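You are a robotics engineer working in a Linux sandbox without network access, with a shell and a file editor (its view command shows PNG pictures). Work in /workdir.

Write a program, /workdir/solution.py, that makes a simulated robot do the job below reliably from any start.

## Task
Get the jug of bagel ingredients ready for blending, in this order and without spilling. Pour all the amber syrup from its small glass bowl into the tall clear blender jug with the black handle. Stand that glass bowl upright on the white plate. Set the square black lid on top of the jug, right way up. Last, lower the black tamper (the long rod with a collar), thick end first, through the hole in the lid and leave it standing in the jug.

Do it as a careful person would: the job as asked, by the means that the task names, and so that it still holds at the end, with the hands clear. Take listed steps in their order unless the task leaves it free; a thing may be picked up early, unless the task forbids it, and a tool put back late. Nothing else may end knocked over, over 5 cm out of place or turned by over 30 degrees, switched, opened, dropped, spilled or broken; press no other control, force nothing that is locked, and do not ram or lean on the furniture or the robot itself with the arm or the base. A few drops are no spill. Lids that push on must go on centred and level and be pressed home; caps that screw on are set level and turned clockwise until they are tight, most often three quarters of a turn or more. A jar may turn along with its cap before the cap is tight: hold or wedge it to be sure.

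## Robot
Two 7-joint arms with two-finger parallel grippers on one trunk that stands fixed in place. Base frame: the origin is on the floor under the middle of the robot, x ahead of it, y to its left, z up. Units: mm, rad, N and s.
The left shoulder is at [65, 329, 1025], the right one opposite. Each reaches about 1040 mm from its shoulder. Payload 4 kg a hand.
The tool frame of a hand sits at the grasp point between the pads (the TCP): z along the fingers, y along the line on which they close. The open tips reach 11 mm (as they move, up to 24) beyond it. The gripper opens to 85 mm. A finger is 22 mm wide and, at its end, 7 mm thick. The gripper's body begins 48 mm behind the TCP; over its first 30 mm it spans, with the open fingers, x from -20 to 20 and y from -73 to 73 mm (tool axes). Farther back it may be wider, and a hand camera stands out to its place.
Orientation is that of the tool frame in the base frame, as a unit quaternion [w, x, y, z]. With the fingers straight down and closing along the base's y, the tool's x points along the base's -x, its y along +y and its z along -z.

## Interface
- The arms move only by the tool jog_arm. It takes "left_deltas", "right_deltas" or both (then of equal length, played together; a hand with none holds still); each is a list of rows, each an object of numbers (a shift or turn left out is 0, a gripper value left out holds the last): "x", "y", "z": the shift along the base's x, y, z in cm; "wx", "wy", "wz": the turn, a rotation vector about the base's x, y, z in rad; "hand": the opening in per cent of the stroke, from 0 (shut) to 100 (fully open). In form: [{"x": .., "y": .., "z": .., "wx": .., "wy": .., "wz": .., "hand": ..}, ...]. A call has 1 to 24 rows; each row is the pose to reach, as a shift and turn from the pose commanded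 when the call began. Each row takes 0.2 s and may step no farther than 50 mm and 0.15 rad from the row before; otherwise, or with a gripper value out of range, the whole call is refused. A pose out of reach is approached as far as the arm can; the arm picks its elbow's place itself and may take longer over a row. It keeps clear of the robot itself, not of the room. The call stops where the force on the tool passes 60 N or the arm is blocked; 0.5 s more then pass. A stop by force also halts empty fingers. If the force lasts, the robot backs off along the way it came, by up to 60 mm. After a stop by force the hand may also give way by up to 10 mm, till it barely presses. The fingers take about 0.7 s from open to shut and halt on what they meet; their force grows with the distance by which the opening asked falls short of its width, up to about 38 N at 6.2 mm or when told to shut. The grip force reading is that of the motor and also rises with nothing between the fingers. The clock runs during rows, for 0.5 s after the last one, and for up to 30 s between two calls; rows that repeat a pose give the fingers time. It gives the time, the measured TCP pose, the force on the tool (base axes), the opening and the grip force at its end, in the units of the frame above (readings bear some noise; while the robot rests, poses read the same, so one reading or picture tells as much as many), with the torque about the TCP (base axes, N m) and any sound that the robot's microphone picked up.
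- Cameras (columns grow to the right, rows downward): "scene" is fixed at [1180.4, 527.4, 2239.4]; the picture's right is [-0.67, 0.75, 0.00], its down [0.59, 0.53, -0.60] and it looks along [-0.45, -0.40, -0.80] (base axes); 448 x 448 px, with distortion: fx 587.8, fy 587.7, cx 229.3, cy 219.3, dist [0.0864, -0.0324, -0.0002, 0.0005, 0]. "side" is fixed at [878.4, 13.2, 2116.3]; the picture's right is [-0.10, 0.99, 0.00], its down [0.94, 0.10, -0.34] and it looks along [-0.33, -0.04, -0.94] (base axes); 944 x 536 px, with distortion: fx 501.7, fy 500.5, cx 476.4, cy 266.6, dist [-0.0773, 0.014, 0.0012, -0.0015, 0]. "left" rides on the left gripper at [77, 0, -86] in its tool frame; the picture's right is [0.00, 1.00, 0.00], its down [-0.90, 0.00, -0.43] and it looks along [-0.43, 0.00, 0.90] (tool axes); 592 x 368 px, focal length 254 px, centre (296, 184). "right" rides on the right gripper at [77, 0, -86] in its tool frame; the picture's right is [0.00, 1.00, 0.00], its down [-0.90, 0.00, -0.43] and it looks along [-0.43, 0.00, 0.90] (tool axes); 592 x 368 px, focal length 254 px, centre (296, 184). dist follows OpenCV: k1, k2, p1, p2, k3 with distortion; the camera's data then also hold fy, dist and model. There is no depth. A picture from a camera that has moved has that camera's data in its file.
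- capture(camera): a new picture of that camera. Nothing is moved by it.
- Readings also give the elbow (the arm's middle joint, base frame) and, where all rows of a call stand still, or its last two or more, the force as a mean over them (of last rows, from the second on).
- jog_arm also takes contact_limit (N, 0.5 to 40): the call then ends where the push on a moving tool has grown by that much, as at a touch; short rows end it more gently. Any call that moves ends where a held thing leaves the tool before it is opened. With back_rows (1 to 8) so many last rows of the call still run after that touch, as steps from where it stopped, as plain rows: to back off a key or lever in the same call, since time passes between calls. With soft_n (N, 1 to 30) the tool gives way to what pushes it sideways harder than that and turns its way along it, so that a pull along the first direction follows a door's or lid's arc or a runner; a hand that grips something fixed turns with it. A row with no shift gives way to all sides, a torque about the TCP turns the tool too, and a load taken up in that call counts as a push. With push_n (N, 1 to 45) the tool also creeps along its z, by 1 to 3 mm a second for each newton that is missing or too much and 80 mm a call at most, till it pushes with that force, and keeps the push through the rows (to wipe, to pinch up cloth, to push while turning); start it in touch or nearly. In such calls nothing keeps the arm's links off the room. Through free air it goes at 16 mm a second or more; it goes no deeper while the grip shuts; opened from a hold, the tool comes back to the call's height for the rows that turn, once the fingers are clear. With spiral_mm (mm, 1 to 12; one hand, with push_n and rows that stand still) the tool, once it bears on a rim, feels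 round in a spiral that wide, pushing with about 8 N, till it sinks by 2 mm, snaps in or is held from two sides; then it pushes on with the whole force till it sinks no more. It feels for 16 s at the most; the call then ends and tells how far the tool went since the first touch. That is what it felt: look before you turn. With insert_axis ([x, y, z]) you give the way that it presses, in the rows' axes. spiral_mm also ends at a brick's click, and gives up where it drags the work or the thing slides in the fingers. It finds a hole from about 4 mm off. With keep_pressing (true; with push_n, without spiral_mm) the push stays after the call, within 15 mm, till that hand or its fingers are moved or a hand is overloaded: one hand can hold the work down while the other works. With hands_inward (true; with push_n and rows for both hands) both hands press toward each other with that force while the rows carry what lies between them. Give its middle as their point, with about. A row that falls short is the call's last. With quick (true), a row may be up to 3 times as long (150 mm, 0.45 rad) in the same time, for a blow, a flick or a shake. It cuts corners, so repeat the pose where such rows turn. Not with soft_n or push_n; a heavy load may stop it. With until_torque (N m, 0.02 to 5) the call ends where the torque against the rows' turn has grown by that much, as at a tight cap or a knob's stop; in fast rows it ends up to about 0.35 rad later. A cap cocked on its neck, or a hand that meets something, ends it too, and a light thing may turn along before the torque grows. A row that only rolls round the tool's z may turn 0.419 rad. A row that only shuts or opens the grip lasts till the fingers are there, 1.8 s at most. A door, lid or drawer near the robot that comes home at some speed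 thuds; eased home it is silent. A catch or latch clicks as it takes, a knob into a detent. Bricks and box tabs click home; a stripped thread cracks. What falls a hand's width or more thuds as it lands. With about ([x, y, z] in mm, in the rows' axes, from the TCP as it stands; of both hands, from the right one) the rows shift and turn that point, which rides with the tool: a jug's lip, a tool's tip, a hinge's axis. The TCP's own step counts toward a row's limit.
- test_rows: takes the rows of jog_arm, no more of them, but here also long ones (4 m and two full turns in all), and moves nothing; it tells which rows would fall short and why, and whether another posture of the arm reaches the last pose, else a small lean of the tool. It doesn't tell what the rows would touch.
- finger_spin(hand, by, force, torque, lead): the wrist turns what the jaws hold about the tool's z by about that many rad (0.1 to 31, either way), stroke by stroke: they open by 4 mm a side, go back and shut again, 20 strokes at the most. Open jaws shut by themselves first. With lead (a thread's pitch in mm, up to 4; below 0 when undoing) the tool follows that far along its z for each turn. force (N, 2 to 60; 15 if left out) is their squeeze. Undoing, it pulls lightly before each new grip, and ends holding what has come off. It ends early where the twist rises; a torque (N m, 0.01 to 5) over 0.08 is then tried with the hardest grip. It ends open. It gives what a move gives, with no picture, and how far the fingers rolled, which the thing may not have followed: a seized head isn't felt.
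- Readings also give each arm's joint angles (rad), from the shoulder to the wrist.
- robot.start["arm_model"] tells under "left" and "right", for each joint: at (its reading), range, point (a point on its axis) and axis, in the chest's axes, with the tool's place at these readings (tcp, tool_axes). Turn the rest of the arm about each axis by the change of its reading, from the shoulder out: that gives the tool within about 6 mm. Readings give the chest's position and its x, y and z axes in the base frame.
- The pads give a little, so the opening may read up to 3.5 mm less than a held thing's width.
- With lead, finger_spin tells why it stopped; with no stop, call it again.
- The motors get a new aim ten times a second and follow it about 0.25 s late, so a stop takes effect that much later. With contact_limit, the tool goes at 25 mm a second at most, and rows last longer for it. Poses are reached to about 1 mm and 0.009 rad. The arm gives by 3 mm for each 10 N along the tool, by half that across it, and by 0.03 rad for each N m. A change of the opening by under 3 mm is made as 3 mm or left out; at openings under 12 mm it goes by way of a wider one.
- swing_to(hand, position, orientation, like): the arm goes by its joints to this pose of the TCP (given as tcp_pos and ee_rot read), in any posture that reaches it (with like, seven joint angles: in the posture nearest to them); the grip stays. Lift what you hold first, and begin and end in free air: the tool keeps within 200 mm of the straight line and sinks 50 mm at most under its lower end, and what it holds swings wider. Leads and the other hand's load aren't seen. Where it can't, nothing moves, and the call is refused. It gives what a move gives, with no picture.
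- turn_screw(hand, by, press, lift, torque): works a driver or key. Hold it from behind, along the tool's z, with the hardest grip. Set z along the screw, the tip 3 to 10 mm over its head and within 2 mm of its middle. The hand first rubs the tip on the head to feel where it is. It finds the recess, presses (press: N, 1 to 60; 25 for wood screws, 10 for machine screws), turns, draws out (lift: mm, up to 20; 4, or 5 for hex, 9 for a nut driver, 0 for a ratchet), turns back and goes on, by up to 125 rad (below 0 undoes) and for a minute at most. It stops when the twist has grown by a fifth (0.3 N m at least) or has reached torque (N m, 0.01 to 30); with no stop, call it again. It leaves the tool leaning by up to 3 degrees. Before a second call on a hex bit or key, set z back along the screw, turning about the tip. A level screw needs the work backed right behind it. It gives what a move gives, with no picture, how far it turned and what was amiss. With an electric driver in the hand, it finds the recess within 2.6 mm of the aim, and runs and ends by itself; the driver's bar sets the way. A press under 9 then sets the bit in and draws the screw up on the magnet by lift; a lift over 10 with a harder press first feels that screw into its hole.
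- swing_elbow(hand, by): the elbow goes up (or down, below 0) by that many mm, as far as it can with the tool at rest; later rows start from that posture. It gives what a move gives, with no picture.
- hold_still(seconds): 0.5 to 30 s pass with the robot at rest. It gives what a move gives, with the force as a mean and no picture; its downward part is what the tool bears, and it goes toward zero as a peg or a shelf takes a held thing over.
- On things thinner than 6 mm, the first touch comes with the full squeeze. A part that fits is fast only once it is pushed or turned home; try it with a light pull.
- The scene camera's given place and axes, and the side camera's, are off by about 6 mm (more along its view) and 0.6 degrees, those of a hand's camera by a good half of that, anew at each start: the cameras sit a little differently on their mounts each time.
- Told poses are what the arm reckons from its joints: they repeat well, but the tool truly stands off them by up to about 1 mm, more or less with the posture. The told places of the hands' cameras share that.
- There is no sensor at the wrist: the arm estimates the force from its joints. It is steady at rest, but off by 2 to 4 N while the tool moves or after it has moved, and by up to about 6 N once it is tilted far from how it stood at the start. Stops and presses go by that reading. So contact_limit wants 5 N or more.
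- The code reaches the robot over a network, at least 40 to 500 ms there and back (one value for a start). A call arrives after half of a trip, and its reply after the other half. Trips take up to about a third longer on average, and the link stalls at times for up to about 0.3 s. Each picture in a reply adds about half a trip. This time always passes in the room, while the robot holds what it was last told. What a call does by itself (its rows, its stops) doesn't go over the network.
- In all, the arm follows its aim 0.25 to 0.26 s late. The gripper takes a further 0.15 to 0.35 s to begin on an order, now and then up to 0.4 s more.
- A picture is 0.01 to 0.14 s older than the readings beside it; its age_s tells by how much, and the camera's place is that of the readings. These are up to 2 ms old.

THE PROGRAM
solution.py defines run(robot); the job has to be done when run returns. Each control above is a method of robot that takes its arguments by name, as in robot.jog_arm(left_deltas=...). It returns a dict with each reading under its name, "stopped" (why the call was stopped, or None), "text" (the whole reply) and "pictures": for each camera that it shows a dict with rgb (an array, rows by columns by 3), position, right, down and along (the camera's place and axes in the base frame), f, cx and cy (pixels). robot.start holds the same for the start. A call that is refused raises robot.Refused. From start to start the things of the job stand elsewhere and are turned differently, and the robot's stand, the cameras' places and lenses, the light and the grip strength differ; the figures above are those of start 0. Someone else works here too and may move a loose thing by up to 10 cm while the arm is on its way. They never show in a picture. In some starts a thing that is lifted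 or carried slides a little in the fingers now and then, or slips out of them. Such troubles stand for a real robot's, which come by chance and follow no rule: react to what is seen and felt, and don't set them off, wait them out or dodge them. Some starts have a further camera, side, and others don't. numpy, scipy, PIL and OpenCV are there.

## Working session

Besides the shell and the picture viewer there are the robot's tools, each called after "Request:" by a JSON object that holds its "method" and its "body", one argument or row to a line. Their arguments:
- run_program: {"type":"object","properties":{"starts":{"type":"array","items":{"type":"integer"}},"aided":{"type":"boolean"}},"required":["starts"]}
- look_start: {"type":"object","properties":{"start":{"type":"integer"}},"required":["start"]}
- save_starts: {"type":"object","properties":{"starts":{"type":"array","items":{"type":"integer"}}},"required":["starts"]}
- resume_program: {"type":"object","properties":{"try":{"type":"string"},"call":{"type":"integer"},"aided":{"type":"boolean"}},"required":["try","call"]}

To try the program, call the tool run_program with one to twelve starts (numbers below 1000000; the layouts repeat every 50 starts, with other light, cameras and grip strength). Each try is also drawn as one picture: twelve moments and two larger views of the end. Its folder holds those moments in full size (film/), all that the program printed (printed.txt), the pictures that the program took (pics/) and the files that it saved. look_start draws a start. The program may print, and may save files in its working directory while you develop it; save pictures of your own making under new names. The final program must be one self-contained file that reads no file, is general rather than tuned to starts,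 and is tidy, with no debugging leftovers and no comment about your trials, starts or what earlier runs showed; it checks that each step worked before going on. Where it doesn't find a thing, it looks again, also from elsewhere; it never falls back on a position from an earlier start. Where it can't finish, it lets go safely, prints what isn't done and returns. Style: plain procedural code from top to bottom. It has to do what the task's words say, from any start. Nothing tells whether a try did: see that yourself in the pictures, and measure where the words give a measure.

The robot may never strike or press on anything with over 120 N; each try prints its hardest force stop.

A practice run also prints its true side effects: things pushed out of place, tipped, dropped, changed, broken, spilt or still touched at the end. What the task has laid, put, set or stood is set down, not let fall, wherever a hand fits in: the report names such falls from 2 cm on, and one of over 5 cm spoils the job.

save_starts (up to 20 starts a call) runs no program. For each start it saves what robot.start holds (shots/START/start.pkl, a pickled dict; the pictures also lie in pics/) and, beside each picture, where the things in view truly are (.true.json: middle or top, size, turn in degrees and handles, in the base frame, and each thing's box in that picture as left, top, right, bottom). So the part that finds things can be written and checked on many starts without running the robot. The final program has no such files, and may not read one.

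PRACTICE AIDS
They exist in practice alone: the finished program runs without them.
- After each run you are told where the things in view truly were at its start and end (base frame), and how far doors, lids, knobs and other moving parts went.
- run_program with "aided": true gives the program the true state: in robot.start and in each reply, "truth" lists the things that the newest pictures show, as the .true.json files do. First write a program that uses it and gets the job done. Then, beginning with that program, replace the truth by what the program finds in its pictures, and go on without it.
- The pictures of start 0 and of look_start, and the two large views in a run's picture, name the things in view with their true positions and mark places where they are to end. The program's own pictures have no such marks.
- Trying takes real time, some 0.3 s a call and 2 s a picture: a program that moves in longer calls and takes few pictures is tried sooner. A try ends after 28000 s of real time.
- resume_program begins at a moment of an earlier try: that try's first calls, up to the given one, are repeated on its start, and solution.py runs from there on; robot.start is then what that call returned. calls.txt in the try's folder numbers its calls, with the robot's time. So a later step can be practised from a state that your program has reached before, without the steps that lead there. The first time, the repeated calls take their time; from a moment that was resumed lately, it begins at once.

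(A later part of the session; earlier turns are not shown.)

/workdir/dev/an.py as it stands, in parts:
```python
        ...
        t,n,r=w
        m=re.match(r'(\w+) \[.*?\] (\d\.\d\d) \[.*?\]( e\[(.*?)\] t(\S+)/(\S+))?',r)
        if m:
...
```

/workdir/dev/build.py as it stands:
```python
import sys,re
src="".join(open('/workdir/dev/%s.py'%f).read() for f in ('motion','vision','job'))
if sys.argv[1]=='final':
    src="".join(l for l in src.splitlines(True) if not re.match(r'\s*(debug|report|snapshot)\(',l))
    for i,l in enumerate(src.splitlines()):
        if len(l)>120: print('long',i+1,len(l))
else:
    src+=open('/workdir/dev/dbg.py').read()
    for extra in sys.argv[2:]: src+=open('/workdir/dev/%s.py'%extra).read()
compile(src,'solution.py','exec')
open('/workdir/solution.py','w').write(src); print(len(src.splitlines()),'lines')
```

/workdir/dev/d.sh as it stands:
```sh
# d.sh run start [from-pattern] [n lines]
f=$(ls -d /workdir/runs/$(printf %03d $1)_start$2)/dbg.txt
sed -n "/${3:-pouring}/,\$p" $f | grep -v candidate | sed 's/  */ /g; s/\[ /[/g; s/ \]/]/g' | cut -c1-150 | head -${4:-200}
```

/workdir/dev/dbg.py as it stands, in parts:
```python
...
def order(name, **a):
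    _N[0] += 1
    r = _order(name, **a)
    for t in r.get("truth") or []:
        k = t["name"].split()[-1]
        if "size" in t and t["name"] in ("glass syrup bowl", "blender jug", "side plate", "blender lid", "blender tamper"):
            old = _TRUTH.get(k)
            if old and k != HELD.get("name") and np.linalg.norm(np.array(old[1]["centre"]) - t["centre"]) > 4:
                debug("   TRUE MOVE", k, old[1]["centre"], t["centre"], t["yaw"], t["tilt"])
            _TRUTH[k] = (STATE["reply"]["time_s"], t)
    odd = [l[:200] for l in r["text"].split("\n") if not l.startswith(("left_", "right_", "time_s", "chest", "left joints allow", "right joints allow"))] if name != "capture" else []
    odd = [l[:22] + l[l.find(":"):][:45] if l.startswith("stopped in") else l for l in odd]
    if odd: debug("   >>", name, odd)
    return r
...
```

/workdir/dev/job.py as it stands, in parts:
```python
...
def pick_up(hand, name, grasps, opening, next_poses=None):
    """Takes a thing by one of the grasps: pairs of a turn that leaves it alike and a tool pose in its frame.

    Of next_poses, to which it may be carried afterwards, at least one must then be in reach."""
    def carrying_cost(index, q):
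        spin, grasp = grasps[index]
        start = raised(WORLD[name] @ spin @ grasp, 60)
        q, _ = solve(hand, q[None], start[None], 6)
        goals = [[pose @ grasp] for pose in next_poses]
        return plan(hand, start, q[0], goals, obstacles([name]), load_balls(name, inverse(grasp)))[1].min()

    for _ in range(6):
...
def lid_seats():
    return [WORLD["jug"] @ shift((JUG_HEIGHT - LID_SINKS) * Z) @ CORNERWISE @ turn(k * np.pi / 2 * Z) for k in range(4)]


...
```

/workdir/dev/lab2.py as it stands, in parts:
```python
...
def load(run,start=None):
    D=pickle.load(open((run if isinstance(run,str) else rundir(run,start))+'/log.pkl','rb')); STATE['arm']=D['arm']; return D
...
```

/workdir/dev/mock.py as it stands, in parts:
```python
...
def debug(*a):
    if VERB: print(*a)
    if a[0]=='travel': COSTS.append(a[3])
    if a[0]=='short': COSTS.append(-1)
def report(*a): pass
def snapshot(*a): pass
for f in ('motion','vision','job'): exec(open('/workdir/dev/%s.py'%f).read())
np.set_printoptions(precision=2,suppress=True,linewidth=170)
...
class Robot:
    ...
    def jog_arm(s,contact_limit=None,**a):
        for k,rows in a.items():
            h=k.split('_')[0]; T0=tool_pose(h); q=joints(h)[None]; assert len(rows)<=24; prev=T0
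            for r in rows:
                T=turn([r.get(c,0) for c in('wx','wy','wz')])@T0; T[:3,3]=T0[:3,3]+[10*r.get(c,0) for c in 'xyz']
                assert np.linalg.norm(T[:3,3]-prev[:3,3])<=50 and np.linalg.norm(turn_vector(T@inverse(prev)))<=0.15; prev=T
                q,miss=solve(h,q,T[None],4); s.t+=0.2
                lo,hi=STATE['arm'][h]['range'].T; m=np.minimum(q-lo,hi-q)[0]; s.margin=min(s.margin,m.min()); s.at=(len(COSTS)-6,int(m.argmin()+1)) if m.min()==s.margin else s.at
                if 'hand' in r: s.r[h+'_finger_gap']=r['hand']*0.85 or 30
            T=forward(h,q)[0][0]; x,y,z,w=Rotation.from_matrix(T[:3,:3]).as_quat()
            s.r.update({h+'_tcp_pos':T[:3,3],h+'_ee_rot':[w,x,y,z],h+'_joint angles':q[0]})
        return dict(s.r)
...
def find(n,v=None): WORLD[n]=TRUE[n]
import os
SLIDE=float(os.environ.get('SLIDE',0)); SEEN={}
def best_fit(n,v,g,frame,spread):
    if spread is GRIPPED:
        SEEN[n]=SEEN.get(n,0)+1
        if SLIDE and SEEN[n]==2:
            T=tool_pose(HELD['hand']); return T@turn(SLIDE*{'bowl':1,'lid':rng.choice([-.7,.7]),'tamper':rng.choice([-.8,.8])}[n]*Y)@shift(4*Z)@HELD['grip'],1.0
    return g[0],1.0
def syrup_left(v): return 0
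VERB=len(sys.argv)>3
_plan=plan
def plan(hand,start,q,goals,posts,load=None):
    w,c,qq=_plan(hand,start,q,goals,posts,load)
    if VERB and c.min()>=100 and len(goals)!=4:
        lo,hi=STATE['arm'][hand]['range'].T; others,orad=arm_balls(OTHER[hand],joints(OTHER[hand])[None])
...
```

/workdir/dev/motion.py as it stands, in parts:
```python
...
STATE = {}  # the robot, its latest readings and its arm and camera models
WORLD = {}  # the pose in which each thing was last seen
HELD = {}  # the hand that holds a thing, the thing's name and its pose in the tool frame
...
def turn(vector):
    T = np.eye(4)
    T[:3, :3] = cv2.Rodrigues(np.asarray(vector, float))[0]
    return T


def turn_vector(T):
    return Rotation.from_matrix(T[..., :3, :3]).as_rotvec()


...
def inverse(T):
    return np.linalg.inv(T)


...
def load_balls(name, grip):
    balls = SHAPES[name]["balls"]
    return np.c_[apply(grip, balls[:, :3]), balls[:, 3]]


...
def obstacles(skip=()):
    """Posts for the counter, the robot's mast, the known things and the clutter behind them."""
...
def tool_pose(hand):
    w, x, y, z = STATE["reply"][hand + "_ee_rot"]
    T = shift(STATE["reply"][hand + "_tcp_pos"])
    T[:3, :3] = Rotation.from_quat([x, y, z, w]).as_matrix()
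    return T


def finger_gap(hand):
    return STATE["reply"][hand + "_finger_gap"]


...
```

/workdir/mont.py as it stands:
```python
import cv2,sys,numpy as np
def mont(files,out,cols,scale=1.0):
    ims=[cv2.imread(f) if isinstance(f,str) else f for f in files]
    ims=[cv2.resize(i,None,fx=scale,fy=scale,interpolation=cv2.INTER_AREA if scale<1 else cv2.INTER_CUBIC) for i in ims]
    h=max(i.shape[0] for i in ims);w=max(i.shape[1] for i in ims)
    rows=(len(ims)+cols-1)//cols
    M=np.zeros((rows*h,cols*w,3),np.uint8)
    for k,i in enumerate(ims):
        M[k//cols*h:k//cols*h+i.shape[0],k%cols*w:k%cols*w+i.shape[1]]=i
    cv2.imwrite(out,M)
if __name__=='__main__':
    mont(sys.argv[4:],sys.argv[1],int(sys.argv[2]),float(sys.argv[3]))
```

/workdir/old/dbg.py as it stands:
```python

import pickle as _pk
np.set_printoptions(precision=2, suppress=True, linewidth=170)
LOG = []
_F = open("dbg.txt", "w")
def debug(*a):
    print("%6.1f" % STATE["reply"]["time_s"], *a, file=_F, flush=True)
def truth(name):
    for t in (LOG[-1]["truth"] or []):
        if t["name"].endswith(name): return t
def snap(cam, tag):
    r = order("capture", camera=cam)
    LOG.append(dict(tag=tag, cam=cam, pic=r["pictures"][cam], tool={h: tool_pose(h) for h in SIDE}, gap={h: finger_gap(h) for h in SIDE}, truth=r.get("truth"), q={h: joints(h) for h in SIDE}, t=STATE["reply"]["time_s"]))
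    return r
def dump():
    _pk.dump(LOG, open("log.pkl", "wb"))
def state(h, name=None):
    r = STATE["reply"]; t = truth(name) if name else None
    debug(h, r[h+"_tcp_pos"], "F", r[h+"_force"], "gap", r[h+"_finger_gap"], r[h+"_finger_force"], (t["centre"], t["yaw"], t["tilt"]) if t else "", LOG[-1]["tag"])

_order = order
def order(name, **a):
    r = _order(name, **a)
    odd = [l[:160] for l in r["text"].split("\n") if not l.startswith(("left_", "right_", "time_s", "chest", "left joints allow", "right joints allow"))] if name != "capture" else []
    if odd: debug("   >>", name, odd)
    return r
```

```bash
cd /workdir && python - <<'E'
p='dev/mock.py'; s=open(p).read()
s=s.replace("            for r in rows:\n","            if contact_limit and HELD: rows=[dict(r,z=max(r['z'],rows[-1]['z']+0.8)) for r in rows]\n            for r in rows:\n")
open(p,'w').write(s)
import glob,re,numpy as np
for f in sorted(glob.glob('runs/0[01]*_start*/dbg.txt')):
    L=open(f).read().splitlines(); step=''
    for i,l in enumerate(L):
        if '==' in l: step=l.split('==')[1].split()[0]
        if 'TRUE MOVE' in l:
            a,b=[np.array(x.split(','),float) for x in re.findall(r'\[(.*?)\]',l)[:2]]
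            if np.linalg.norm(a-b)>20 and abs(a[2]-b[2])<2: print(f[5:16],step,l.split()[4],a[:2],(b-a)[:2],end=' | ')
E
cat > dev/mk.sh <<'E'
export OMP_NUM_THREADS=1 OPENBLAS_NUM_THREADS=1; N=${1:-160}; (python dev/mock.py "range(0,$N,2)" > /tmp/o1 2>&1 & python dev/mock.py "range(1,$N,2)" > /tmp/o2 2>&1; wait); cat /tmp/o1 /tmp/o2 | paste - - | sed 's/  */ /g; s/ 2 2 1 2 2 1//; s/Not done: .*back\./NOT DONE/' | cut -c1-190 | awk '/Setback/ || !/Done.*margin 0.[1-9]/'; grep -c Done /tmp/o1 /tmp/o2
E
SLIDE=0.17 python dev/mock.py "[19]"
```

```text
011_start1/ standing bowl [1040.  200.] [100.  30.] | 011_start1/ standing bowl [1040.  200.] [100.  30.] | 011_start1/ standing bowl [1040.  200.] [100.  30.] | 011_start1/ setting lid [ 598. -366.] [-27. -48.] | 012_start0/ lowering tamper [ 817. -206.] [-47.   1.] | 012_start2/ lowering tamper [ 804. -207.] [20.  2.] | 012_start8/ setting lid [ 535. -303.] [ 29. -67.] | 018_start14 setting lid [ 517. -325.] [ 42. -40.] | 018_start17 setting lid [ 622. -345.] [-39. -62.] | 018_start17 setting lid [ 583. -407.] [-15. -21.] | 018_start18 setting lid [ 626. -237.] [27. 55.] | 019_start22 setting lid [ 589. -317.] [65.  3.] | 019_start23 setting lid [ 584. -295.] [ 22. -61.] | 019_start27 setting lid [ 534. -336.] [ 32. -57.] | 019_start31 setting lid [ 680. -308.] [ 21. -65.] | 19 Done. 
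   9s sim 127 margin 0.06@13:j3 2 2 1 2 2 1 3 2 11 14 5 3 2 13 7 0 4 6 2 2 3
```

```bash
cd /workdir && SLIDE=0.17 bash dev/mk.sh > /tmp/mk.out 2>&1; cat /tmp/mk.out
```

```text
Still running in the background as job /tmp/bash_jobs.1000/4bcf3f6b8e57 (pid 7377).
```

```bash
cat /tmp/mk.out
```

```text
4 Setback in lowering the tamper through the lid: the right arm finds no clear way. Done. 	 11s sim 157 margin 0.02@9:j6 2 2 10 9 5 3 2 14 6 0 4 2 124 8 1 2 2 1 1
6 Done. 	 9s sim 130 margin 0.00@9:j4 2 2 11 9 6 3 1 12 8 -1 0 10 2 3 1 3
12 Done. 	 10s sim 126 margin 0.00@9:j6 5 2 11 9 6 3 1 15 9 -1 0 4 2 2 1 1
16 Done. 	 9s sim 126 margin 0.07@9:j6 3 2 11 9 6 3 1 9 7 0 5 2 1 1 1
22 Done. 	 8s sim 129 margin 0.00@9:j4 4 2 11 9 6 3 2 13 7 -1 0 5 2 2 1 1
24 Done. 	 8s sim 129 margin 0.01@9:j6 3 2 11 9 6 3 3 9 7 0 5 2 2 1 1
26 Done. 	 11s sim 139 margin 0.00@11:j6 2 2 1 1 2 2 1 1 5 2 11 10 7 3 3 13 7 -1 0 6 2 1 2 1
28 Setback in lowering the tamper through the lid: the right arm finds no clear way. Done. 	 12s sim 157 margin 0.33@3:j6 2 2 11 9 6 3 1 12 8 0 3 2 137 7 1 2 2 1 1
30 Done. 	 11s sim 132 margin 0.00@11:j6 2 2 1 1 2 2 1 1 5 2 11 9 6 3 3 10 7 -1 0 4 2 1 1 1
46 Setback in lowering the tamper through the lid: the right arm finds no clear way. Done. 	 12s sim 156 margin 0.36@9:j6 2 2 11 9 6 3 1 10 8 0 3 2 135 7 1 2 2 1 1
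52 Done. 	 10s sim 127 margin 0.00@9:j4 5 2 11 9 6 3 1 12 8 -1 0 22 2 2 1 1
58 Setback in lowering the tamper through the lid: the right arm finds no clear way. Done. 	 13s sim 157 margin 0.34@1:j6 2 2 11 9 6 3 2 9 7 0 4 2 123 8 1 2 2 1 1
68 Setback in setting the lid on the jug: the right arm finds no clear way. Giving up: there is no free spot for the lid. NOT DONE 	 15s sim 86 margin 0.00@14:j4 2 2 11 9 6 3 1 15 10 -1 -1 -
72 Setback in lowering the tamper through the lid: the right arm finds no clear way. Done. 	 12s sim 157 margin 0.35@15:j4 2 2 11 9 6 3 2 8 6 0 3 2 139 7 2 2 3 1 1
74 Done. 	 10s sim 129 margin 0.00@9:j4 4 2 11 11 7 3 3 13 7 -1 0 5 2 2 1 1
76 Done. 	 11s sim 128 margin 0.00@9:j4 3 2 11 9 6 3 3 11 9 -1 0 4 2 2 1 1
(plate)84 Setback in setting the lid on the jug: the right arm finds no clear way. Setback in lowering the tamper through the lid: the right arm finds no clear way. Done. 	 15s sim 198 margi
(plate)92 Done. 	 9s sim 128 margin 0.00@9:j4 5 2 11 9 6 3 2 13 8 -1 0 17 2 2 1 1
(plate)98 Setback in lowering the tamper through the lid: the right arm finds no clear way. Done. 	 12s sim 158 margin 0.34@1:j6 2 2 11 9 5 3 2 9 6 0 3 2 123 8 1 2 2 1 1
(bowl)100 Done. 	 10s sim 132 margin 0.00@9:j4 3 2 10 10 6 3 3 13 7 -1 0 20 2 6 1 1
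(tamper)102 Done. 	 11s sim 126 margin 0.00@9:j4 4 2 11 9 6 3 2 10 7 -1 0 9 2 1 1 1
(jug)104 Done. 	 10s sim 130 margin 0.00@9:j4 5 2 11 14 5 3 3 19 7 -1 0 8 3 3 2 1
(plate)112 Setback in lowering the tamper through the lid: the right arm finds no clear way. Done. 	 12s sim 158 margin 0.35@15:j4 2 2 11 9 15 12 4 8 7 0 3 2 139 7 2 2 2 1 1
(bowl)114 Done. 	 10s sim 127 margin 0.00@9:j6 4 2 11 11 7 3 3 11 7 -1 0 5 2 1 1 1
(plate)120 Done. 	 9s sim 135 margin 0.00@11:j4 2 2 1 1 2 2 1 1 3 2 10 9 7 3 2 25 7 -1 0 22 2 4 1 1
(plate)122 Done. 	 9s sim 134 margin 0.01@11:j6 2 2 1 1 2 2 1 1 3 2 11 9 7 5 2 16 8 0 5 2 2 1 2
(lid)124 Setback in lowering the tamper through the lid: the right arm finds no clear way. Done. 	 11s sim 158 margin 0.33@1:j6 2 2 11 9 6 3 1 8 6 0 3 2 124 8 1 2 2 1 1
(bowl)126 Done. 	 9s sim 128 margin 0.00@9:j4 2 2 11 9 6 3 1 12 8 -1 0 20 2 2 1 1
(plate)138 Setback in lowering the tamper through the lid: the right arm finds no clear way. Done. 	 11s sim 158 margin 0.00@9:j4 2 2 11 9 15 13 2 12 8 -1 0 13 2 126 8 1 2 2 1 1
(plate)142 Done. 	 9s sim 126 margin 0.00@9:j4 4 2 11 9 15 12 2 10 7 -1 0 4 2 2 1 1
(tamper)148 Setback in lowering the tamper through the lid: the right arm finds no clear way. Done. 	 14s sim 155 margin 0.33@3:j6 2 2 11 9 6 3 1 8 6 0 3 7 123 124 120 118 15 2 3 2 1 1
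(bowl)152 Setback in setting the lid on the jug: the right arm finds no clear way. Setback in lowering the tamper through the lid: the right arm finds no clear way. Done. 	 13s sim 188 margi
1 Done. 	 9s sim 129 margin 0.00@9:j4 3 2 10 9 6 3 3 12 7 -1 0 20 2 2 1 1
7 Done. 	 9s sim 126 margin 0.06@9:j6 3 2 11 9 6 3 1 9 7 0 4 2 3 1 1
11 Done. 	 9s sim 133 margin 0.00@11:j4 2 2 1 1 2 2 1 1 4 2 11 14 6 3 1 12 7 -1 0 10 3 4 1 1
19 Done. 	 9s sim 127 margin 0.06@13:j3 3 2 11 14 5 3 2 13 7 0 4 6 2 2 3
21 Setback in lowering the tamper through the lid: the right arm finds no clear way. Done. 	 11s sim 158 margin 0.35@15:j4 2 2 11 9 6 3 2 10 7 0 3 2 134 7 2 2 2 1 1
25 Done. 	 7s sim 125 margin 0.00@9:j4 3 2 11 9 6 3 1 10 7 -1 0 5 2 2 1 1
29 Done. 	 9s sim 128 margin 0.00@9:j4 3 2 10 9 6 3 2 13 7 -1 0 12 2 3 1 1
35 Done. 	 8s sim 125 margin 0.05@9:j6 5 2 11 9 6 3 3 11 7 0 4 2 2 1 1
37 Done. 	 9s sim 126 margin 0.08@9:j6 5 2 11 9 7 3 2 11 7 0 5 1 2 1 1
49 Done. 	 10s sim 128 margin 0.00@9:j6 4 2 11 9 6 3 2 13 8 0 6 1 2 1 1
57 Done. 	 10s sim 129 margin 0.00@9:j4 3 2 10 9 6 3 3 12 7 -1 0 8 2 2 1 1
59 Setback in setting the lid on the jug: the right arm finds no clear way. Done. 	 12s sim 172 margin 0.00@14:j4 3 2 11 14 5 3 2 23 20 -1 -1 -1 -1 -1 -1 151 23 12 7 0 3 5 2 2 2
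63 Done. 	 10s sim 135 margin 0.00@11:j4 2 2 1 1 2 2 1 1 3 2 11 9 6 3 3 12 8 -1 0 21 2 2 1 1
67 Done. 	 7s sim 125 margin 0.00@9:j4 2 2 11 9 6 3 1 10 8 -1 0 20 2 2 1 1
73 Done. 	 10s sim 131 margin 0.00@9:j4 5 2 10 9 6 3 3 11 6 -1 0 19 2 2 1 1
(plate)85 Done. 	 11s sim 137 margin 0.03@7:j4 2 2 1 1 2 2 1 1 5 2 11 9 35 30 3 9 6 0 3 2 1 1 1
(bowl)99 Setback in lowering the tamper through the lid: the right arm finds no clear way. Done. 	 12s sim 155 margin 0.24@9:j6 3 2 11 14 5 3 2 10 7 0 3 6 122 11 2 7 3 2 1
(bowl)101 Done. 	 10s sim 129 margin 0.00@9:j4 2 2 11 9 6 3 2 11 6 -1 0 14 2 2 1 2
(jug)115 Done. 	 9s sim 126 margin 0.03@13:j4 3 2 11 14 7 3 2 9 7 0 2 3 19 2 1
(jug)135 Setback in lowering the tamper through the lid: the right arm finds no clear way. Done. 	 11s sim 158 margin 0.36@9:j6 2 2 11 9 16 12 2 11 7 0 3 1 135 7 1 2 2 1 1
(tamper)151 Done. 	 9s sim 135 margin 0.00@13:j4 2 2 1 1 2 2 1 1 3 2 10 9 6 3 2 9 6 0 3 -1 3 2 1 2
(jug)155 Done. 	 10s sim 131 margin 0.00@9:j4 3 2 11 9 7 3 3 15 9 -1 0 22 2 1 1 1
/tmp/o1:79
/tmp/o2:80
```

```bash
cd /workdir && cat > dev/t21.py <<'E'
exec(open('/workdir/dev/lab2.py').read())
out={}
for d in sorted(glob.glob('/workdir/runs/01[7-9]_start*')+glob.glob('/workdir/runs/02[4-9]_start*')):
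    D=pickle.load(open(d+'/log.pkl','rb')); first={}; last={}
    for r in D['reports']:
        h=r['held']
        if h.get('name')==r['name'] and r['share']>.5:
            STATE['reply']=r['reply']; g=inverse(tool_pose(h['hand']))@r['pose']
            first.setdefault(r['name'],h['grip']); last[r['name']]=g
    for n in first:
        M=last[n]@inverse(first[n]); a=np.degrees(turn_vector(M))[1]
        out.setdefault(n,[]).append((round(a,1),*np.rint(M[:3,3][[0,2]]).astype(int).tolist()))
for n,v in out.items():
    v=[(float(a),b,c) for a,b,c in sorted(v)]; print(n,len(v),v[:7],v[len(v)//2],v[-7:])
E
python dev/t21.py; SLIDE=0.17 python dev/mock.py "[28]" 1 1 | grep -A9 "^{" | cut -c1-200 | head -24; python - <<'E'
import pickle,numpy as np
s=pickle.load(open('/workdir/shots/0/start.pkl','rb')); print(np.array(s['arm_model']['right']['range']).round(2).tolist())
E
```

```text
bowl 53 [(-0.7, -1, 1), (-0.6, 0, 2), (-0.4, -1, 0), (-0.4, 1, 1), (-0.3, 0, 2), (-0.2, 1, 0), (-0.2, 1, 2)] (1.7, 0, 4) [(12.5, -2, 7), (13.0, -1, 2), (13.1, -1, 3), (13.5, 1, -2), (14.0, 1, -1), (14.7, -2, 4), (16.1, -1, 3)]
lid 52 [(-1.8, 1, 8), (-1.2, 1, -2), (-1.0, 1, 2), (-0.9, 1, 2), (-0.9, 2, 1), (-0.8, 1, -1), (-0.8, 1, 2)] (-0.2, 0, -1) [(2.2, -2, 2), (2.9, -2, -1), (3.0, -3, 2), (3.2, -4, 8), (4.4, -6, 6), (4.8, -5, 5), (4.9, -6, 5)]
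tamper 52 [(-1.8, 10, -1), (0.1, -1, 0), (0.1, 0, 0), (0.1, 1, -1), (0.2, 0, 0), (0.2, 2, 1), (0.3, 0, 0)] (0.8, 1, 0) [(4.4, 4, -1), (5.3, 3, 0), (5.3, 6, -3), (5.6, 5, -3), (5.8, 4, 0), (7.2, 3, 0), (7.5, 1, 1)]
{'jug': array([569.63,  83.18, 910.  ]), 'lid': array([ 569.63,   83.18, 1184.  ]), 'tamper': array([751.96,  89.34, 925.76]), 'bowl': array([780., 320., 917.]), 'plate': array([780., 320., 910.])} [ 
   143 ['20:post5(-16)', '21:post5(1)', '22:j4', '23:j4']
   140 ['20:post5(-17)', '21:post5(1)', '23:j4']
   137 ['22:j4', '23:j4']
   139 ['21:j4', '22:j4', '23:j4']
   142 ['20:post5(-17)', '21:j1', '22:j1', '23:j1']
travel right 2 137.2 0 5 [ 566.76   80.88 1513.56]
SLIP or setback the right arm finds no clear way
Setback in lowering the tamper through the lid: the right arm finds no clear way.
travel right 1 7.2 3 16 [ 755.19 -134.05 1007.03]
[[-3.05, 3.05], [-2.2, 2.2], [-3.05, 3.05], [0.03, 2.53], [-3.05, 3.05], [-2.04, 2.04], [-3.05, 3.05]]
```

```bash
cd /workdir && python - <<'E'
p='dev/mock.py'; s=open(p).read()
s=s.replace("{'bowl':1,'lid':rng.choice([-.7,.7]),'tamper':rng.choice([-.8,.8])}[n]","{'bowl':.28,'lid':.1,'tamper':.15}[n]")
s=s.replace("for f in ('motion','vision','job'): exec(open('/workdir/dev/%s.py'%f).read())","""import os
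for f in ('motion','vision','job'):
    _s=open('/workdir/dev/%s.py'%f).read()
    for e in os.environ.get('EDIT','').split(';'):
        if e: _s=_s.replace(*e.split('=>'))
    exec(_s)
ONLY=os.environ.get('ONLY')
if ONLY:
    def nothing(): pass
    def _lid(): WORLD['lid']=lid_seats()[0]
    if ONLY!='bowl': pour_syrup=stand_bowl=nothing
    if ONLY!='lid': fit_lid=_lid
    if ONLY!='tamper': insert_tamper=nothing
    clear_hands=nothing""")
open(p,'w').write(s)
E
cat > dev/mk2.sh <<'E'
export OMP_NUM_THREADS=1 OPENBLAS_NUM_THREADS=1; T=/tmp/m$RANDOM; python dev/mock.py "${1:-range(0,160,2)}" > $T 2>&1; paste - - < $T | awk '{n++} /Setback/{s=s" "$1; ns++} !/Done/{f=f" "$1} /margin 0.0/{m++} / -1 /{sh++} END{print n" cases; setbacks "ns":"s"; failed:"f"; low margin "m"; short "sh}'
E
(for e in 0.4 0.25; do echo "tamper $e slide: $(ONLY=tamper SLIDE=1 EDIT="np.pi / 2 - 0.4)=>np.pi / 2 - $e)" bash dev/mk2.sh)" & done; wait)
```

```text
tamper 0.25 slide: 80 cases; setbacks :; failed:; low margin ; short 
tamper 0.4 slide: 80 cases; setbacks 21: 4 6 18 28 32 44 46 58 68 72 (jug)82 (plate)84 (bowl)86 (plate)98 (bowl)108 (plate)112 (lid)124 (bowl)126 (plate)138 (tamper)148 (bowl)152; failed:; low margin ; short 
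```

```bash
cd /workdir && E="np.pi / 2 - 0.4)=>np.pi / 2 - 0.25)"; (echo "tamper .25 noslide: $(ONLY=tamper EDIT="$E" bash dev/mk2.sh 'range(160)')" & echo "tamper .25 slide odd: $(ONLY=tamper SLIDE=1 EDIT="$E" bash dev/mk2.sh 'range(1,160,2)')"; echo "lid slide: $(ONLY=lid SLIDE=1 bash dev/mk2.sh 'range(0,160,2)')"; wait)
```

```text
tamper .25 slide odd: 80 cases; setbacks :; failed:; low margin 1; short 
tamper .25 noslide: 160 cases; setbacks :; failed:; low margin 1; short 
lid slide: 80 cases; setbacks :; failed:; low margin 38; short 
```

```bash
cd /workdir && (echo "bowl slide: $(ONLY=bowl SLIDE=1 bash dev/mk2.sh 'range(0,160,2)')" & echo "bowl slide odd: $(ONLY=bowl SLIDE=1 bash dev/mk2.sh 'range(1,160,2)')"; wait)
```

```text
bowl slide odd: 80 cases; setbacks 1: (plate)85; failed:; low margin ; short 
bowl slide: 80 cases; setbacks 4: (plate)112 (plate)138 (plate)142 (jug)158; failed:; low margin ; short 
```

```bash
cd /workdir && sed -i 's|np.pi / 2 - 0.4)|np.pi / 2 - 0.25)|' dev/job.py && export OMP_NUM_THREADS=1 OPENBLAS_NUM_THREADS=1; (ONLY=lid SLIDE=1 python dev/mock.py 'range(0,20)' | paste - - | sed 's/  */ /g; s/ 2 2 1 2 2 1//' | awk '{print $1,$7,$8,$9,$10,$11}' | tr '\n' '|' > /tmp/a1 & ONLY=lid python dev/mock.py 'range(0,20)' | paste - - | sed 's/  */ /g; s/ 2 2 1 2 2 1//' | awk '{print $1,$7,$8,$9,$10,$11}'| tr '\n' '|' > /tmp/a2; wait); cat /tmp/a1; echo; cat /tmp/a2
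```

```text
0 0.25@5:j6 2 2 1 1|1 0.35@1:j6 2 11 6 |2 0.30@3:j6 2 2 1 1|3 0.18@3:j6 2 10 8 |4 0.11@3:j6 3 11 6 |5 0.04@5:j6 2 2 1 1|6 0.00@3:j4 4 11 8 -1|7 0.11@3:j6 2 9 7 |8 0.23@1:j6 2 8 7 |9 0.25@2:j6 1 12 9 |10 0.00@3:j4 2 12 8 -1|11 0.00@5:j4 2 2 1 1|12 0.00@3:j6 1 12 9 |13 0.30@3:j6 2 10 6 |14 0.00@3:j4 3 8 7 -1|15 0.00@3:j4 3 8 7 -1|16 0.12@3:j6 2 8 7 |17 0.00@3:j4 2 13 7 -1|18 0.33@1:j6 3 8 6 |19 0.15@3:j6 2 10 7 |
0 0.25@5:j6 2 2 1 1|1 0.35@1:j6 2 11 6 |2 0.30@3:j6 2 2 1 1|3 0.32@1:j6 2 10 8 |4 0.36@3:j6 3 11 6 |5 0.27@5:j6 2 2 1 1|6 0.25@3:j6 4 11 8 |7 0.28@1:j6 2 9 7 |8 0.23@1:j6 2 8 7 |9 0.25@2:j6 1 12 9 |10 0.10@3:j6 2 12 8 |11 0.19@5:j6 2 2 1 1|12 0.20@3:j6 1 12 9 |13 0.33@1:j6 2 10 6 |14 0.20@3:j6 3 8 7 |15 0.23@1:j6 3 8 7 |16 0.28@1:j6 2 8 7 |17 0.19@3:j6 2 13 7 |18 0.33@1:j6 3 8 6 |19 0.37@-5:j7 2 10 7 |
```

```bash
cd /workdir && python - <<'E'
p='dev/job.py'; s=open(p).read()
s=s.replace('''    Of next_poses, to which it may be carried afterwards, at least one must then be in reach."""''','''    Of next_poses, to which it may be carried afterwards, one must then be in reach, at best also after a slide."""''')
s=s.replace('''        goals = [[pose @ grasp] for pose in next_poses]
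        return plan(hand, start, q[0], goals, obstacles([name]), load_balls(name, inverse(grasp)))[1].min()
''','''        goals = [[pose @ grasp, pose @ grasp @ turn(-slide * Y)] for pose in next_poses for slide in (0, 0.1)]
        _, cost, _ = plan(hand, start, q[0], goals, obstacles([name]), load_balls(name, inverse(grasp)))
        return min(cost[::2].min() + 20, cost[1::2].min())
''')
open(p,'w').write(s)
p='dev/mock.py'; s=open(p).read()
s=s.replace("    if a[0]=='short': COSTS.append(-1)\n","    if a[0]=='short': COSTS.append(-1)\n    if a[:2]==('gripped','lid'): COSTS.append(1000+100*np.arccos(-tool_pose(HELD['hand'])[2,2]))\n")
open(p,'w').write(s)
E
sed -i 's|/ -1 /{sh++}|/ -1/{sh++} match($0,/ 10[4-9][0-9]/){p[substr($0,RSTART+3,2)]++}|; s|"; short "sh}|"; short "sh; for(k in p) printf " pitch%s:%d",k,p[k]}|' dev/mk2.sh
(echo "lid slide new: $(ONLY=lid SLIDE=1 bash dev/mk2.sh 'range(0,160,3)')" & echo "lid slide old: $(ONLY=lid SLIDE=1 EDIT='in (0, 0.1)]=>in (0, 0)]' bash dev/mk2.sh 'range(0,160,3)')"; wait)
```

```text
lid slide old: 54 cases; setbacks :; failed:; low margin 23; short 17
 pitch45:16 pitch60:29 pitch75:9
lid slide new: 54 cases; setbacks :; failed:; low margin 3; short 2
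 pitch45:3 pitch60:34 pitch75:17
```

```bash
cd /workdir && cat > dev/t22.py <<'E'
exec(open('/workdir/dev/lab2.py').read())
out={}
for d in sorted(glob.glob('/workdir/runs/01[7-9]_start*')+glob.glob('/workdir/runs/02[4-9]_start*')+glob.glob('/workdir/runs/03*_start*')):
    if not os.path.exists(d+'/log.pkl'): continue
    D=pickle.load(open(d+'/log.pkl','rb')); first=None
    for r in D['reports']:
        h=r['held']
        if h.get('name')==r['name']=='lid' and r['share']>.5:
            STATE['reply']=r['reply']; g=inverse(tool_pose(h['hand']))@r['pose']
            if first is None: first=h['grip']
            last=g; gap=finger_gap(h['hand'])
    if first is None: continue
    M=last@inverse(first); out.setdefault(round(float(np.arccos(-first[2,2])/.15))*15,[]).append('%.0f/%.0f'%(np.degrees(turn_vector(M))[1],M[2,3]))
for k in sorted(out): print(k,len(out[k]),' '.join(out[k]))
E
python dev/t22.py; python dev/build.py dev
```

```text
45 18 3/8 -2/8 0/-2 -1/1 -1/0 -1/-2 -0/-0 -0/-1 2/2 0/-0 -0/0 -1/-3 -1/2 -0/0 -1/2 -0/0 1/3 -0/-0
60 19 -0/-0 -0/-1 5/5 -0/-1 3/2 -0/-1 1/5 -1/-1 -0/-0 3/-1 0/-2 2/2 4/6 -0/2 0/-1 -0/-1 -0/-1 0/-1 -1/-3
75 15 0/-1 -0/1 -0/-0 -1/2 5/5 2/2 -0/-1 -1/-0 -1/-0 -0/-0 -1/1 0/-0 2/4 -1/-1 0/-2
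1443 lines
```

Request:
{"method": "run_program", "body": {
  "starts": [69,81,82,84,85,88,89,106,119,128]
}}

```text
start 69: the program ran to its end; ended at 257 s after 118 calls; force stops 0; side effects: none; picture: runs/026_start69/film.png
truly, at the start (base frame, mm): glass syrup bowl middle [669.0, 197.0, 935.0], turned 102.0 degrees; blender jug middle [625.0, -73.0, 1055.0], turned -98.0 degrees; side plate middle [830.0, 170.0, 920.0], turned -90.0 degrees; blender lid middle [572.0, -318.0, 942.0], turned -40.0 degrees; blender tamper middle [805.0, -207.0, 944.0], turned -142.0 degrees
truly, at the end (base frame, mm): glass syrup bowl middle [831.0, 168.0, 941.0], turned 86.0 degrees; blender jug middle [625.0, -73.0, 1055.0], turned -98.0 degrees; side plate middle [830.0, 170.0, 920.0], turned -90.0 degrees; blender lid middle [638.0, -95.0, 1211.0], turned -9.0 degrees; blender tamper middle [638.0, -97.0, 1201.0], turned -22.0 degrees
truly, parts that move: baking unit top drawer slides from 0 (shut) to 380 (open) mm: 0 at the start, 0 to 0 on the way, 0 at the end; kitchen scale tare button slides from 0 (shut) to 2 (open) mm: -0 at the start, -0 to -0 on the way, -0 at the end
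Done.

start 81: the program ran to its end; ended at 287 s after 113 calls; force stops 0; side effects: none; picture: runs/026_start81/film.png
truly, at the start (base frame, mm): glass syrup bowl middle [588.0, 121.0, 935.0], turned -1.0 degrees; blender jug middle [623.0, -27.0, 1055.0], turned 176.0 degrees; side plate middle [880.0, 220.0, 920.0], turned -90.0 degrees; blender lid middle [680.0, -308.0, 942.0], turned 54.0 degrees; blender tamper middle [855.0, -157.0, 944.0], turned -142.0 degrees
truly, at the end (base frame, mm): glass syrup bowl middle [884.0, 219.0, 941.0], turned 41.0 degrees; blender jug middle [623.0, -27.0, 1055.0], turned 176.0 degrees; side plate middle [880.0, 220.0, 920.0], turned -90.0 degrees; blender lid middle [602.0, -46.0, 1212.0], turned -5.0 degrees; blender tamper middle [605.0, -47.0, 1201.0], turned -21.0 degrees
truly, parts that move: baking unit top drawer slides from 0 (shut) to 380 (open) mm: 0 at the start, 0 to 0 on the way, 0 at the end; kitchen scale tare button slides from 0 (shut) to 2 (open) mm: -0 at the start, -0 to -0 on the way, -0 at the end; bowl cupboard drawer slides from 0 (shut) to 380 (open) mm: 0 at the start, 0 to 0 on the way, 0 at the end
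Done.

start 82: the program ran to its end; ended at 294 s after 133 calls; force stops 0; side effects: none; picture: runs/026_start82/film.png
truly, at the start (base frame, mm): glass syrup bowl middle [652.0, 410.0, 935.0], turned 180.0 degrees; blender jug middle [598.0, 30.0, 1055.0], turned 7.0 degrees; side plate middle [880.0, 220.0, 920.0], turned -90.0 degrees; blender lid middle [691.0, -271.0, 942.0], turned 73.0 degrees; blender tamper middle [855.0, -157.0, 944.0], turned -142.0 degrees
truly, at the end (base frame, mm): glass syrup bowl middle [883.0, 221.0, 941.0], turned -173.0 degrees; blender jug middle [599.0, 30.0, 1055.0], turned 7.0 degrees; side plate middle [880.0, 220.0, 920.0], turned -90.0 degrees; blender lid middle [613.0, 47.0, 1212.0], turned 6.0 degrees; blender tamper middle [615.0, 48.0, 1201.0], turned -11.0 degrees
truly, parts that move: baking unit top drawer slides from 0 (shut) to 380 (open) mm: 0 at the start, 0 to 0 on the way, 0 at the end; kitchen scale tare button slides from 0 (shut) to 2 (open) mm: -0 at the start, -0 to -0 on the way, -0 at the end; bowl cupboard drawer slides from 0 (shut) to 380 (open) mm: 0 at the start, 0 to 0 on the way, 0 at the end
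Setback in setting the lid on the jug: the lid slipped out of the fingers.
Done.

start 84: the program ran to its end; ended at 263 s after 118 calls; force stops 0; side effects: none; picture: runs/026_start84/film.png
truly, at the start (base frame, mm): glass syrup bowl middle [541.0, 355.0, 935.0], turned -75.0 degrees; blender jug middle [560.0, -141.0, 1055.0], turned 38.0 degrees; side plate middle [780.0, 120.0, 920.0], turned -90.0 degrees; blender lid middle [608.0, -405.0, 942.0], turned -94.0 degrees; blender tamper middle [755.0, -257.0, 944.0], turned -142.0 degrees
truly, at the end (base frame, mm): glass syrup bowl middle [782.0, 119.0, 941.0], turned -44.0 degrees; blender jug middle [560.0, -142.0, 1055.0], turned 39.0 degrees; side plate middle [780.0, 120.0, 920.0], turned -90.0 degrees; blender lid middle [562.0, -113.0, 1212.0], turned -142.0 degrees; blender tamper middle [564.0, -119.0, 1201.0], turned -22.0 degrees
truly, parts that move: kitchen scale tare button slides from 0 (shut) to 2 (open) mm: -0 at the start, -0 to -0 on the way, -0 at the end
Done.

start 85: the program ran to its end; ended at 254 s after 119 calls; force stops 0; side effects: none; picture: runs/026_start85/film.png
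truly, at the start (base frame, mm): glass syrup bowl middle [554.0, 281.0, 935.0], turned 178.0 degrees; blender jug middle [526.0, -90.0, 1055.0], turned -79.0 degrees; side plate middle [780.0, 120.0, 920.0], turned -90.0 degrees; blender lid middle [539.0, -301.0, 942.0], turned -19.0 degrees; blender tamper middle [755.0, -257.0, 944.0], turned -142.0 degrees
truly, at the end (base frame, mm): glass syrup bowl middle [781.0, 118.0, 941.0], turned 177.0 degrees; blender jug middle [527.0, -90.0, 1055.0], turned -79.0 degrees; side plate middle [780.0, 120.0, 920.0], turned -90.0 degrees; blender lid middle [547.0, -107.0, 1212.0], turned 11.0 degrees; blender tamper middle [548.0, -106.0, 1201.0], turned 16.0 degrees
truly, parts that move: kitchen scale tare button slides from 0 (shut) to 2 (open) mm: -0 at the start, -0 to -0 on the way, -0 at the end
Done.

start 88: the program ran to its end; ended at 230 s after 107 calls; force stops 0; side effects: none; picture: runs/026_start88/film.png
truly, at the start (base frame, mm): glass syrup bowl middle [691.0, 316.0, 935.0], turned 133.0 degrees; blender jug middle [604.0, -53.0, 1055.0], turned -158.0 degrees; side plate middle [830.0, 70.0, 920.0], turned -90.0 degrees; blender lid middle [590.0, -399.0, 942.0], turned 139.0 degrees; blender tamper middle [805.0, -307.0, 944.0], turned -142.0 degrees
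truly, at the end (base frame, mm): glass syrup bowl middle [830.0, 67.0, 941.0], turned 127.0 degrees; blender jug middle [602.0, -54.0, 1055.0], turned -156.0 degrees; side plate middle [830.0, 70.0, 920.0], turned -90.0 degrees; blender lid middle [593.0, -74.0, 1211.0], turned -157.0 degrees; blender tamper middle [592.0, -77.0, 1201.0], turned -25.0 degrees
truly, parts that move: baking unit top drawer slides from 0 (shut) to 380 (open) mm: 0 at the start, 0 to 0 on the way, 0 at the end; kitchen scale tare button slides from 0 (shut) to 2 (open) mm: -0 at the start, -0 to -0 on the way, -0 at the end
Done.

start 89: the program ran to its end; ended at 262 s after 108 calls; force stops 0; side effects: none; picture: runs/026_start89/film.png
truly, at the start (base frame, mm): glass syrup bowl middle [467.0, 252.0, 935.0], turned 121.0 degrees; blender jug middle [562.0, 2.0, 1055.0], turned 0.0 degrees; side plate middle [730.0, 220.0, 920.0], turned -90.0 degrees; blender lid middle [485.0, -324.0, 942.0], turned -36.0 degrees; blender tamper middle [705.0, -157.0, 944.0], turned -142.0 degrees; kitchen scale tare button middle [674.0, -575.0, 929.0], slid to -0.0 (shut 0.0, open 2.0)
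truly, at the end (base frame, mm): glass syrup bowl middle [730.0, 218.0, 941.0], turned 164.0 degrees; blender jug middle [562.0, 2.0, 1055.0], turned 0.0 degrees; side plate middle [730.0, 220.0, 920.0], turned -90.0 degrees; blender lid middle [578.0, 17.0, 1212.0], turned -1.0 degrees; blender tamper middle [581.0, 19.0, 1201.0], turned -10.0 degrees
truly, parts that move: kitchen scale tare button slides from 0 (shut) to 2 (open) mm: -0 at the start, -0 to -0 on the way, -0 at the end; baking unit top drawer slides from 0 (shut) to 380 (open) mm: 0 at the start, 0 to 0 on the way, 0 at the end
Done.

start 106: the program ran to its end; ended at 263 s after 124 calls; force stops 0; side effects: none; picture: runs/026_start106/film.png
truly, at the start (base frame, mm): glass syrup bowl middle [536.0, 256.0, 935.0], turned 147.0 degrees; blender jug middle [589.0, 90.0, 1055.0], turned 178.0 degrees; side plate middle [780.0, 320.0, 920.0], turned -90.0 degrees; blender lid middle [544.0, -199.0, 942.0], turned 169.0 degrees; blender tamper middle [755.0, -57.0, 944.0], turned -142.0 degrees; kitchen scale tare button middle [724.0, -475.0, 929.0], slid to -0.0 (shut 0.0, open 2.0)
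truly, at the end (base frame, mm): glass syrup bowl middle [782.0, 319.0, 941.0], turned 178.0 degrees; blender jug middle [588.0, 91.0, 1055.0], turned 178.0 degrees; side plate middle [780.0, 320.0, 920.0], turned -90.0 degrees; blender lid middle [571.0, 76.0, 1212.0], turned 178.0 degrees; blender tamper middle [568.0, 74.0, 1202.0], turned -11.0 degrees
truly, parts that move: kitchen scale tare button slides from 0 (shut) to 2 (open) mm: -0 at the start, -0 to -0 on the way, -0 at the end
Setback in setting the lid on the jug: the right arm finds no clear way.
Done.

start 119: the program ran to its end; ended at 260 s after 111 calls; force stops 0; side effects: none; picture: runs/026_start119/film.png
truly, at the start (base frame, mm): glass syrup bowl middle [669.0, 197.0, 935.0], turned 102.0 degrees; blender jug middle [625.0, -73.0, 1055.0], turned -98.0 degrees; side plate middle [830.0, 170.0, 920.0], turned -90.0 degrees; blender lid middle [572.0, -318.0, 942.0], turned -40.0 degrees; blender tamper middle [805.0, -207.0, 944.0], turned -142.0 degrees
truly, at the end (base frame, mm): glass syrup bowl middle [833.0, 169.0, 941.0], turned 123.0 degrees; blender jug middle [625.0, -73.0, 1055.0], turned -98.0 degrees; side plate middle [830.0, 170.0, 920.0], turned -90.0 degrees; blender lid middle [639.0, -96.0, 1212.0], turned -8.0 degrees; blender tamper middle [641.0, -94.0, 1201.0], turned -22.0 degrees
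truly, parts that move: kitchen scale tare button slides from 0 (shut) to 2 (open) mm: -0 at the start, -0 to -0 on the way, -0 at the end; baking unit top drawer slides from 0 (shut) to 380 (open) mm: 0 at the start, 0 to 0 on the way, 0 at the end
Done.

start 128: the program ran to its end; ended at 241 s after 113 calls; force stops 0; side effects: none; picture: runs/026_start128/film.png
truly, at the start (base frame, mm): glass syrup bowl middle [498.0, 347.0, 935.0], turned -112.0 degrees; blender jug middle [579.0, 60.0, 1055.0], turned 67.0 degrees; side plate middle [780.0, 320.0, 920.0], turned -90.0 degrees; blender lid middle [553.0, -204.0, 942.0], turned 11.0 degrees; blender tamper middle [755.0, -57.0, 944.0], turned -142.0 degrees; kitchen scale tare button middle [724.0, -475.0, 929.0], slid to -0.0 (shut 0.0, open 2.0)
truly, at the end (base frame, mm): glass syrup bowl middle [782.0, 319.0, 941.0], turned -64.0 degrees; blender jug middle [579.0, 61.0, 1055.0], turned 67.0 degrees; side plate middle [780.0, 320.0, 920.0], turned -90.0 degrees; blender lid middle [572.0, 82.0, 1212.0], turned 66.0 degrees; blender tamper middle [571.0, 84.0, 1201.0], turned 8.0 degrees
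truly, parts that move: kitchen scale tare button slides from 0 (shut) to 2 (open) mm: -0 at the start, -0 to -0 on the way, -0 at the end; baking unit top drawer slides from 0 (shut) to 380 (open) mm: 0 at the start, 0 to 0 on the way, 0 at the end
Done.
```

```bash
cd /workdir && bash dev/d.sh 26 82 "setting the lid" 30; echo; bash dev/d.sh 26 106 "setting the lid" 26; python dev/an.py 26 | grep -v "^      .*\(jug\|lid\) \[" | cut -c1-130
```

```text
 144.4 #54 == setting the lid on the jug
 144.4 #54 travel left 6 2.7 7 8 [570.45 303.2 1268.12]
 147.9 #55 travel right 5 11.8 3 12 [709.43 -358.03 1055.24]
 152.1 #57 lid [691. -271. 942.] 0.85 [22] 
 154.0 #59 lid [691. -271. 942.] 0.00 [23] 
 154.0 #59 lid [696. -323. 942.] 0.99 [23] 
 156.2 #60 travel right 5 12.1 3 12 [717.35 -408.94 1055.24]
 159.3 #62 lid [696. -322. 942.] 0.85 [24] 
 161.3 #64 lid [696. -322. 942.] 0.99 [25] 
 167.7 #67 gripped lid 27.6 22.3
 170.0 #68 >> jog_arm ['stopped in row 7 (righ: the held thing left the tool; the commanded']
 171.3 #69 SLIP or setback the lid slipped out of the fingers
 175.4 #71 travel left 7 1.2 11 12 [440. 620. 1380.]
 182.2 #73 swung left [-1.09 0.27 0.15 0.83 -0.99 1.83 1.16]
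 182.2 #73 travel left 0 2.1 3 3 [420. 310. 1280.]
 185.0 #74 overlook left [-0.83 -0.28 -0.23 1.6 -0.72 1.43 1.04]
 185.0 #74 travel right 0 2.0 3 3 [420. -310. 1280.]
 188.2 #75 overlook right [-0.2 -0.28 0.15 1.61 -0.53 1.31 0.86]
 188.2 #77 lid [712. -324. 942.] 0.94 [26, 27] 
 188.2 #77 found lid [712.07 -323.65 910.] 0.94
 188.2 #77 == setting the lid on the jug
 188.2 #77 travel left 6 1.5 7 8 [570.45 303.2 1268.12]
 192.3 #78 travel right 5 16.4 3 12 [732.83 -410.25 1055.24]
 197.2 #80 lid [713. -324. 942.] 0.97 [28] 
 199.3 #82 lid [713. -324. 942.] 0.95 [29] 
 206.2 #85 gripped lid 27.6 23.9
 208.3 #87 lid [713. -323. 1000.] 0.99 [30] 
 208.3 #88 jug [599. 31. 1055.] 0.72 [31] 
 208.3 #88 travel right 1 8.2 1 4 [614.95 6.77 1292.84]
 216.8 #92 lid [615. 52. 1252.] 0.95 [32, 33] 

 133.6 #50 == setting the lid on the jug
 133.6 #50 travel left 6 2.0 7 8 [526.29 327.12 1268.12]
 136.7 #51 travel right 11 30.6 3 12 [459.46 -224.83 1055.24]
 142.3 #53 lid [543. -199. 942.] 0.97 [20] 
 144.1 #55 lid [543. -200. 942.] 0.99 [21] 
 150.1 #58 gripped lid 27.6 23.7
 152.1 #60 lid [543. -199. 1001.] 0.99 [22] 
 152.1 #61 jug [587. 91. 1055.] 0.95 [23] 
 152.1 #61 travel right 3 122.7 0 4 [563.03 31.9 1291.57]
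 152.1 #61 SLIP or setback the right arm finds no clear way
 152.1 #61 travel right 12 9.0 7 16 [583.9 -212.12 1025.57]
 160.2 #64 lid [544. -199. 992.] 0.98 [24] 
 164.8 #66 >> jog_arm ['stopped in row 14 (rig: the force on the tool changed by as much as']
 166.0 #67 short right stopped in row 14 [6.15 -0.02 -6.4]
 166.0 #67 lowered 1.43 [1.7, -1.8, -3.3]
 170.2 #69 == setting the lid on the jug
 170.2 #69 travel right 5 9.8 4 12 [569.29 -284.38 1056.95]
 173.8 #71 lid [542. -200. 943.] 0.92 [25] 
 175.8 #73 lid [542. -200. 943.] 0.96 [26] 
 181.5 #76 gripped lid 28.0 22.0
 183.5 #78 lid [542. -198. 1002.] 0.99 [27] 
 183.5 #79 jug [587. 91. 1055.] 0.95 [28] 
 183.5 #79 travel right 3 7.1 1 4 [561.43 31.07 1293.55]
 191.0 #83 lid [569. 75. 1257.] 0.98 [29, 30] 
 191.0 #83 jug [587. 91. 1055.] 0.95 [29, 30] 
 191.0 #83 off [0.71 1.03 41.19] [0.14 -0.52 -0.35]
026_start69 ju 0.80/0.0 li 0.00/0.0 ta 0.75/0.0 bo 0.82/0.0 pl 0.93/0.0 7.3/43 25.5/43 28.3/43
      171.6 #69 off [3.16 2.29 34.04] [-0.04 -5.4 0.09]
      220.4 #100 off [-10.9 2.36 48.06] [0.6 3.19 -0.18]
026_start81 ju 0.74/0.0 li 0.71/0.0 ta 0.76/0.0 bo 0.93/0.0 pl 1.00/0.0 7.6/32 26.5/32 28.9/30
      239.3 #93 >> jog_arm ['right hand out of reach, approached as far as the arm can: row 3 (row 3: joint 4 at its end (1 is at 
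      239.3 #93 short right None [2.88 12.45 24.97]
026_start82 ju 0.72/0.0 li 0.00/0.0 ta 0.87/0.0 bo 0.97/0.0 pl 0.97/0.0 7.6/26 27.6/22 27.6/23 28.8/26
      170.0 #68 >> jog_arm ['stopped in row 7 (righ: the held thing left the tool; the commanded']
      171.3 #69 SLIP or setback the lid slipped out of the fingers
      216.8 #92 off [2.68 0.71 36.53] [-0.65 -3.33 -2.15]
      250.6 #113 >> jog_arm ['right hand out of reach, approached as far as the arm can: row 3 (row 3: joint 4 at its end (1 is at
      250.6 #113 short right None [2.25 11.84 24.11]
      264.6 #120 off [-11.03 1.06 40.83] [0.06 2.48 0.14]
026_start84 ju 0.67/0.0 li 0.78/0.0 ta 0.71/0.0 bo 0.92/0.0 pl 1.00/0.0 7.2/29 27.3/24 28.7/29
026_start85 ju 0.82/0.0 li 0.81/0.0 ta 0.79/0.0 bo 0.95/0.0 pl 0.82/0.0 7.6/43 25.6/43 28.3/43
      179.2 #71 off [5.07 2.96 32.29] [-0.07 -6.8 -0.56]
026_start88 ju 0.79/0.0 li 0.96/0.0 ta 0.72/0.0 bo 0.86/0.0 pl 0.89/0.0 7.6/40 26.4/37 28.8/40
026_start89 ju 0.78/0.0 li 0.75/0.0 ta 0.77/0.0 bo 0.95/0.0 pl 0.90/0.0 7.5/26 28.3/20 28.3/25
026_start106 ju 0.73/0.0 li 0.89/0.0 ta 0.76/0.0 bo 0.85/0.0 pl 0.99/0.0 7.6/27 27.6/23 28.0/22 28.4/27
      152.1 #61 SLIP or setback the right arm finds no clear way
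026_start119 ju 0.72/0.0 li 0.76/0.0 ta 0.83/0.0 bo 0.95/0.0 pl 0.96/0.0 8.1/30 26.9/30 28.3/30
026_start128 ju 0.69/0.0 li 0.72/0.0 ta 0.70/0.0 bo 0.92/0.0 pl 1.00/0.0 7.2/22 28.8/22 28.4/23
```

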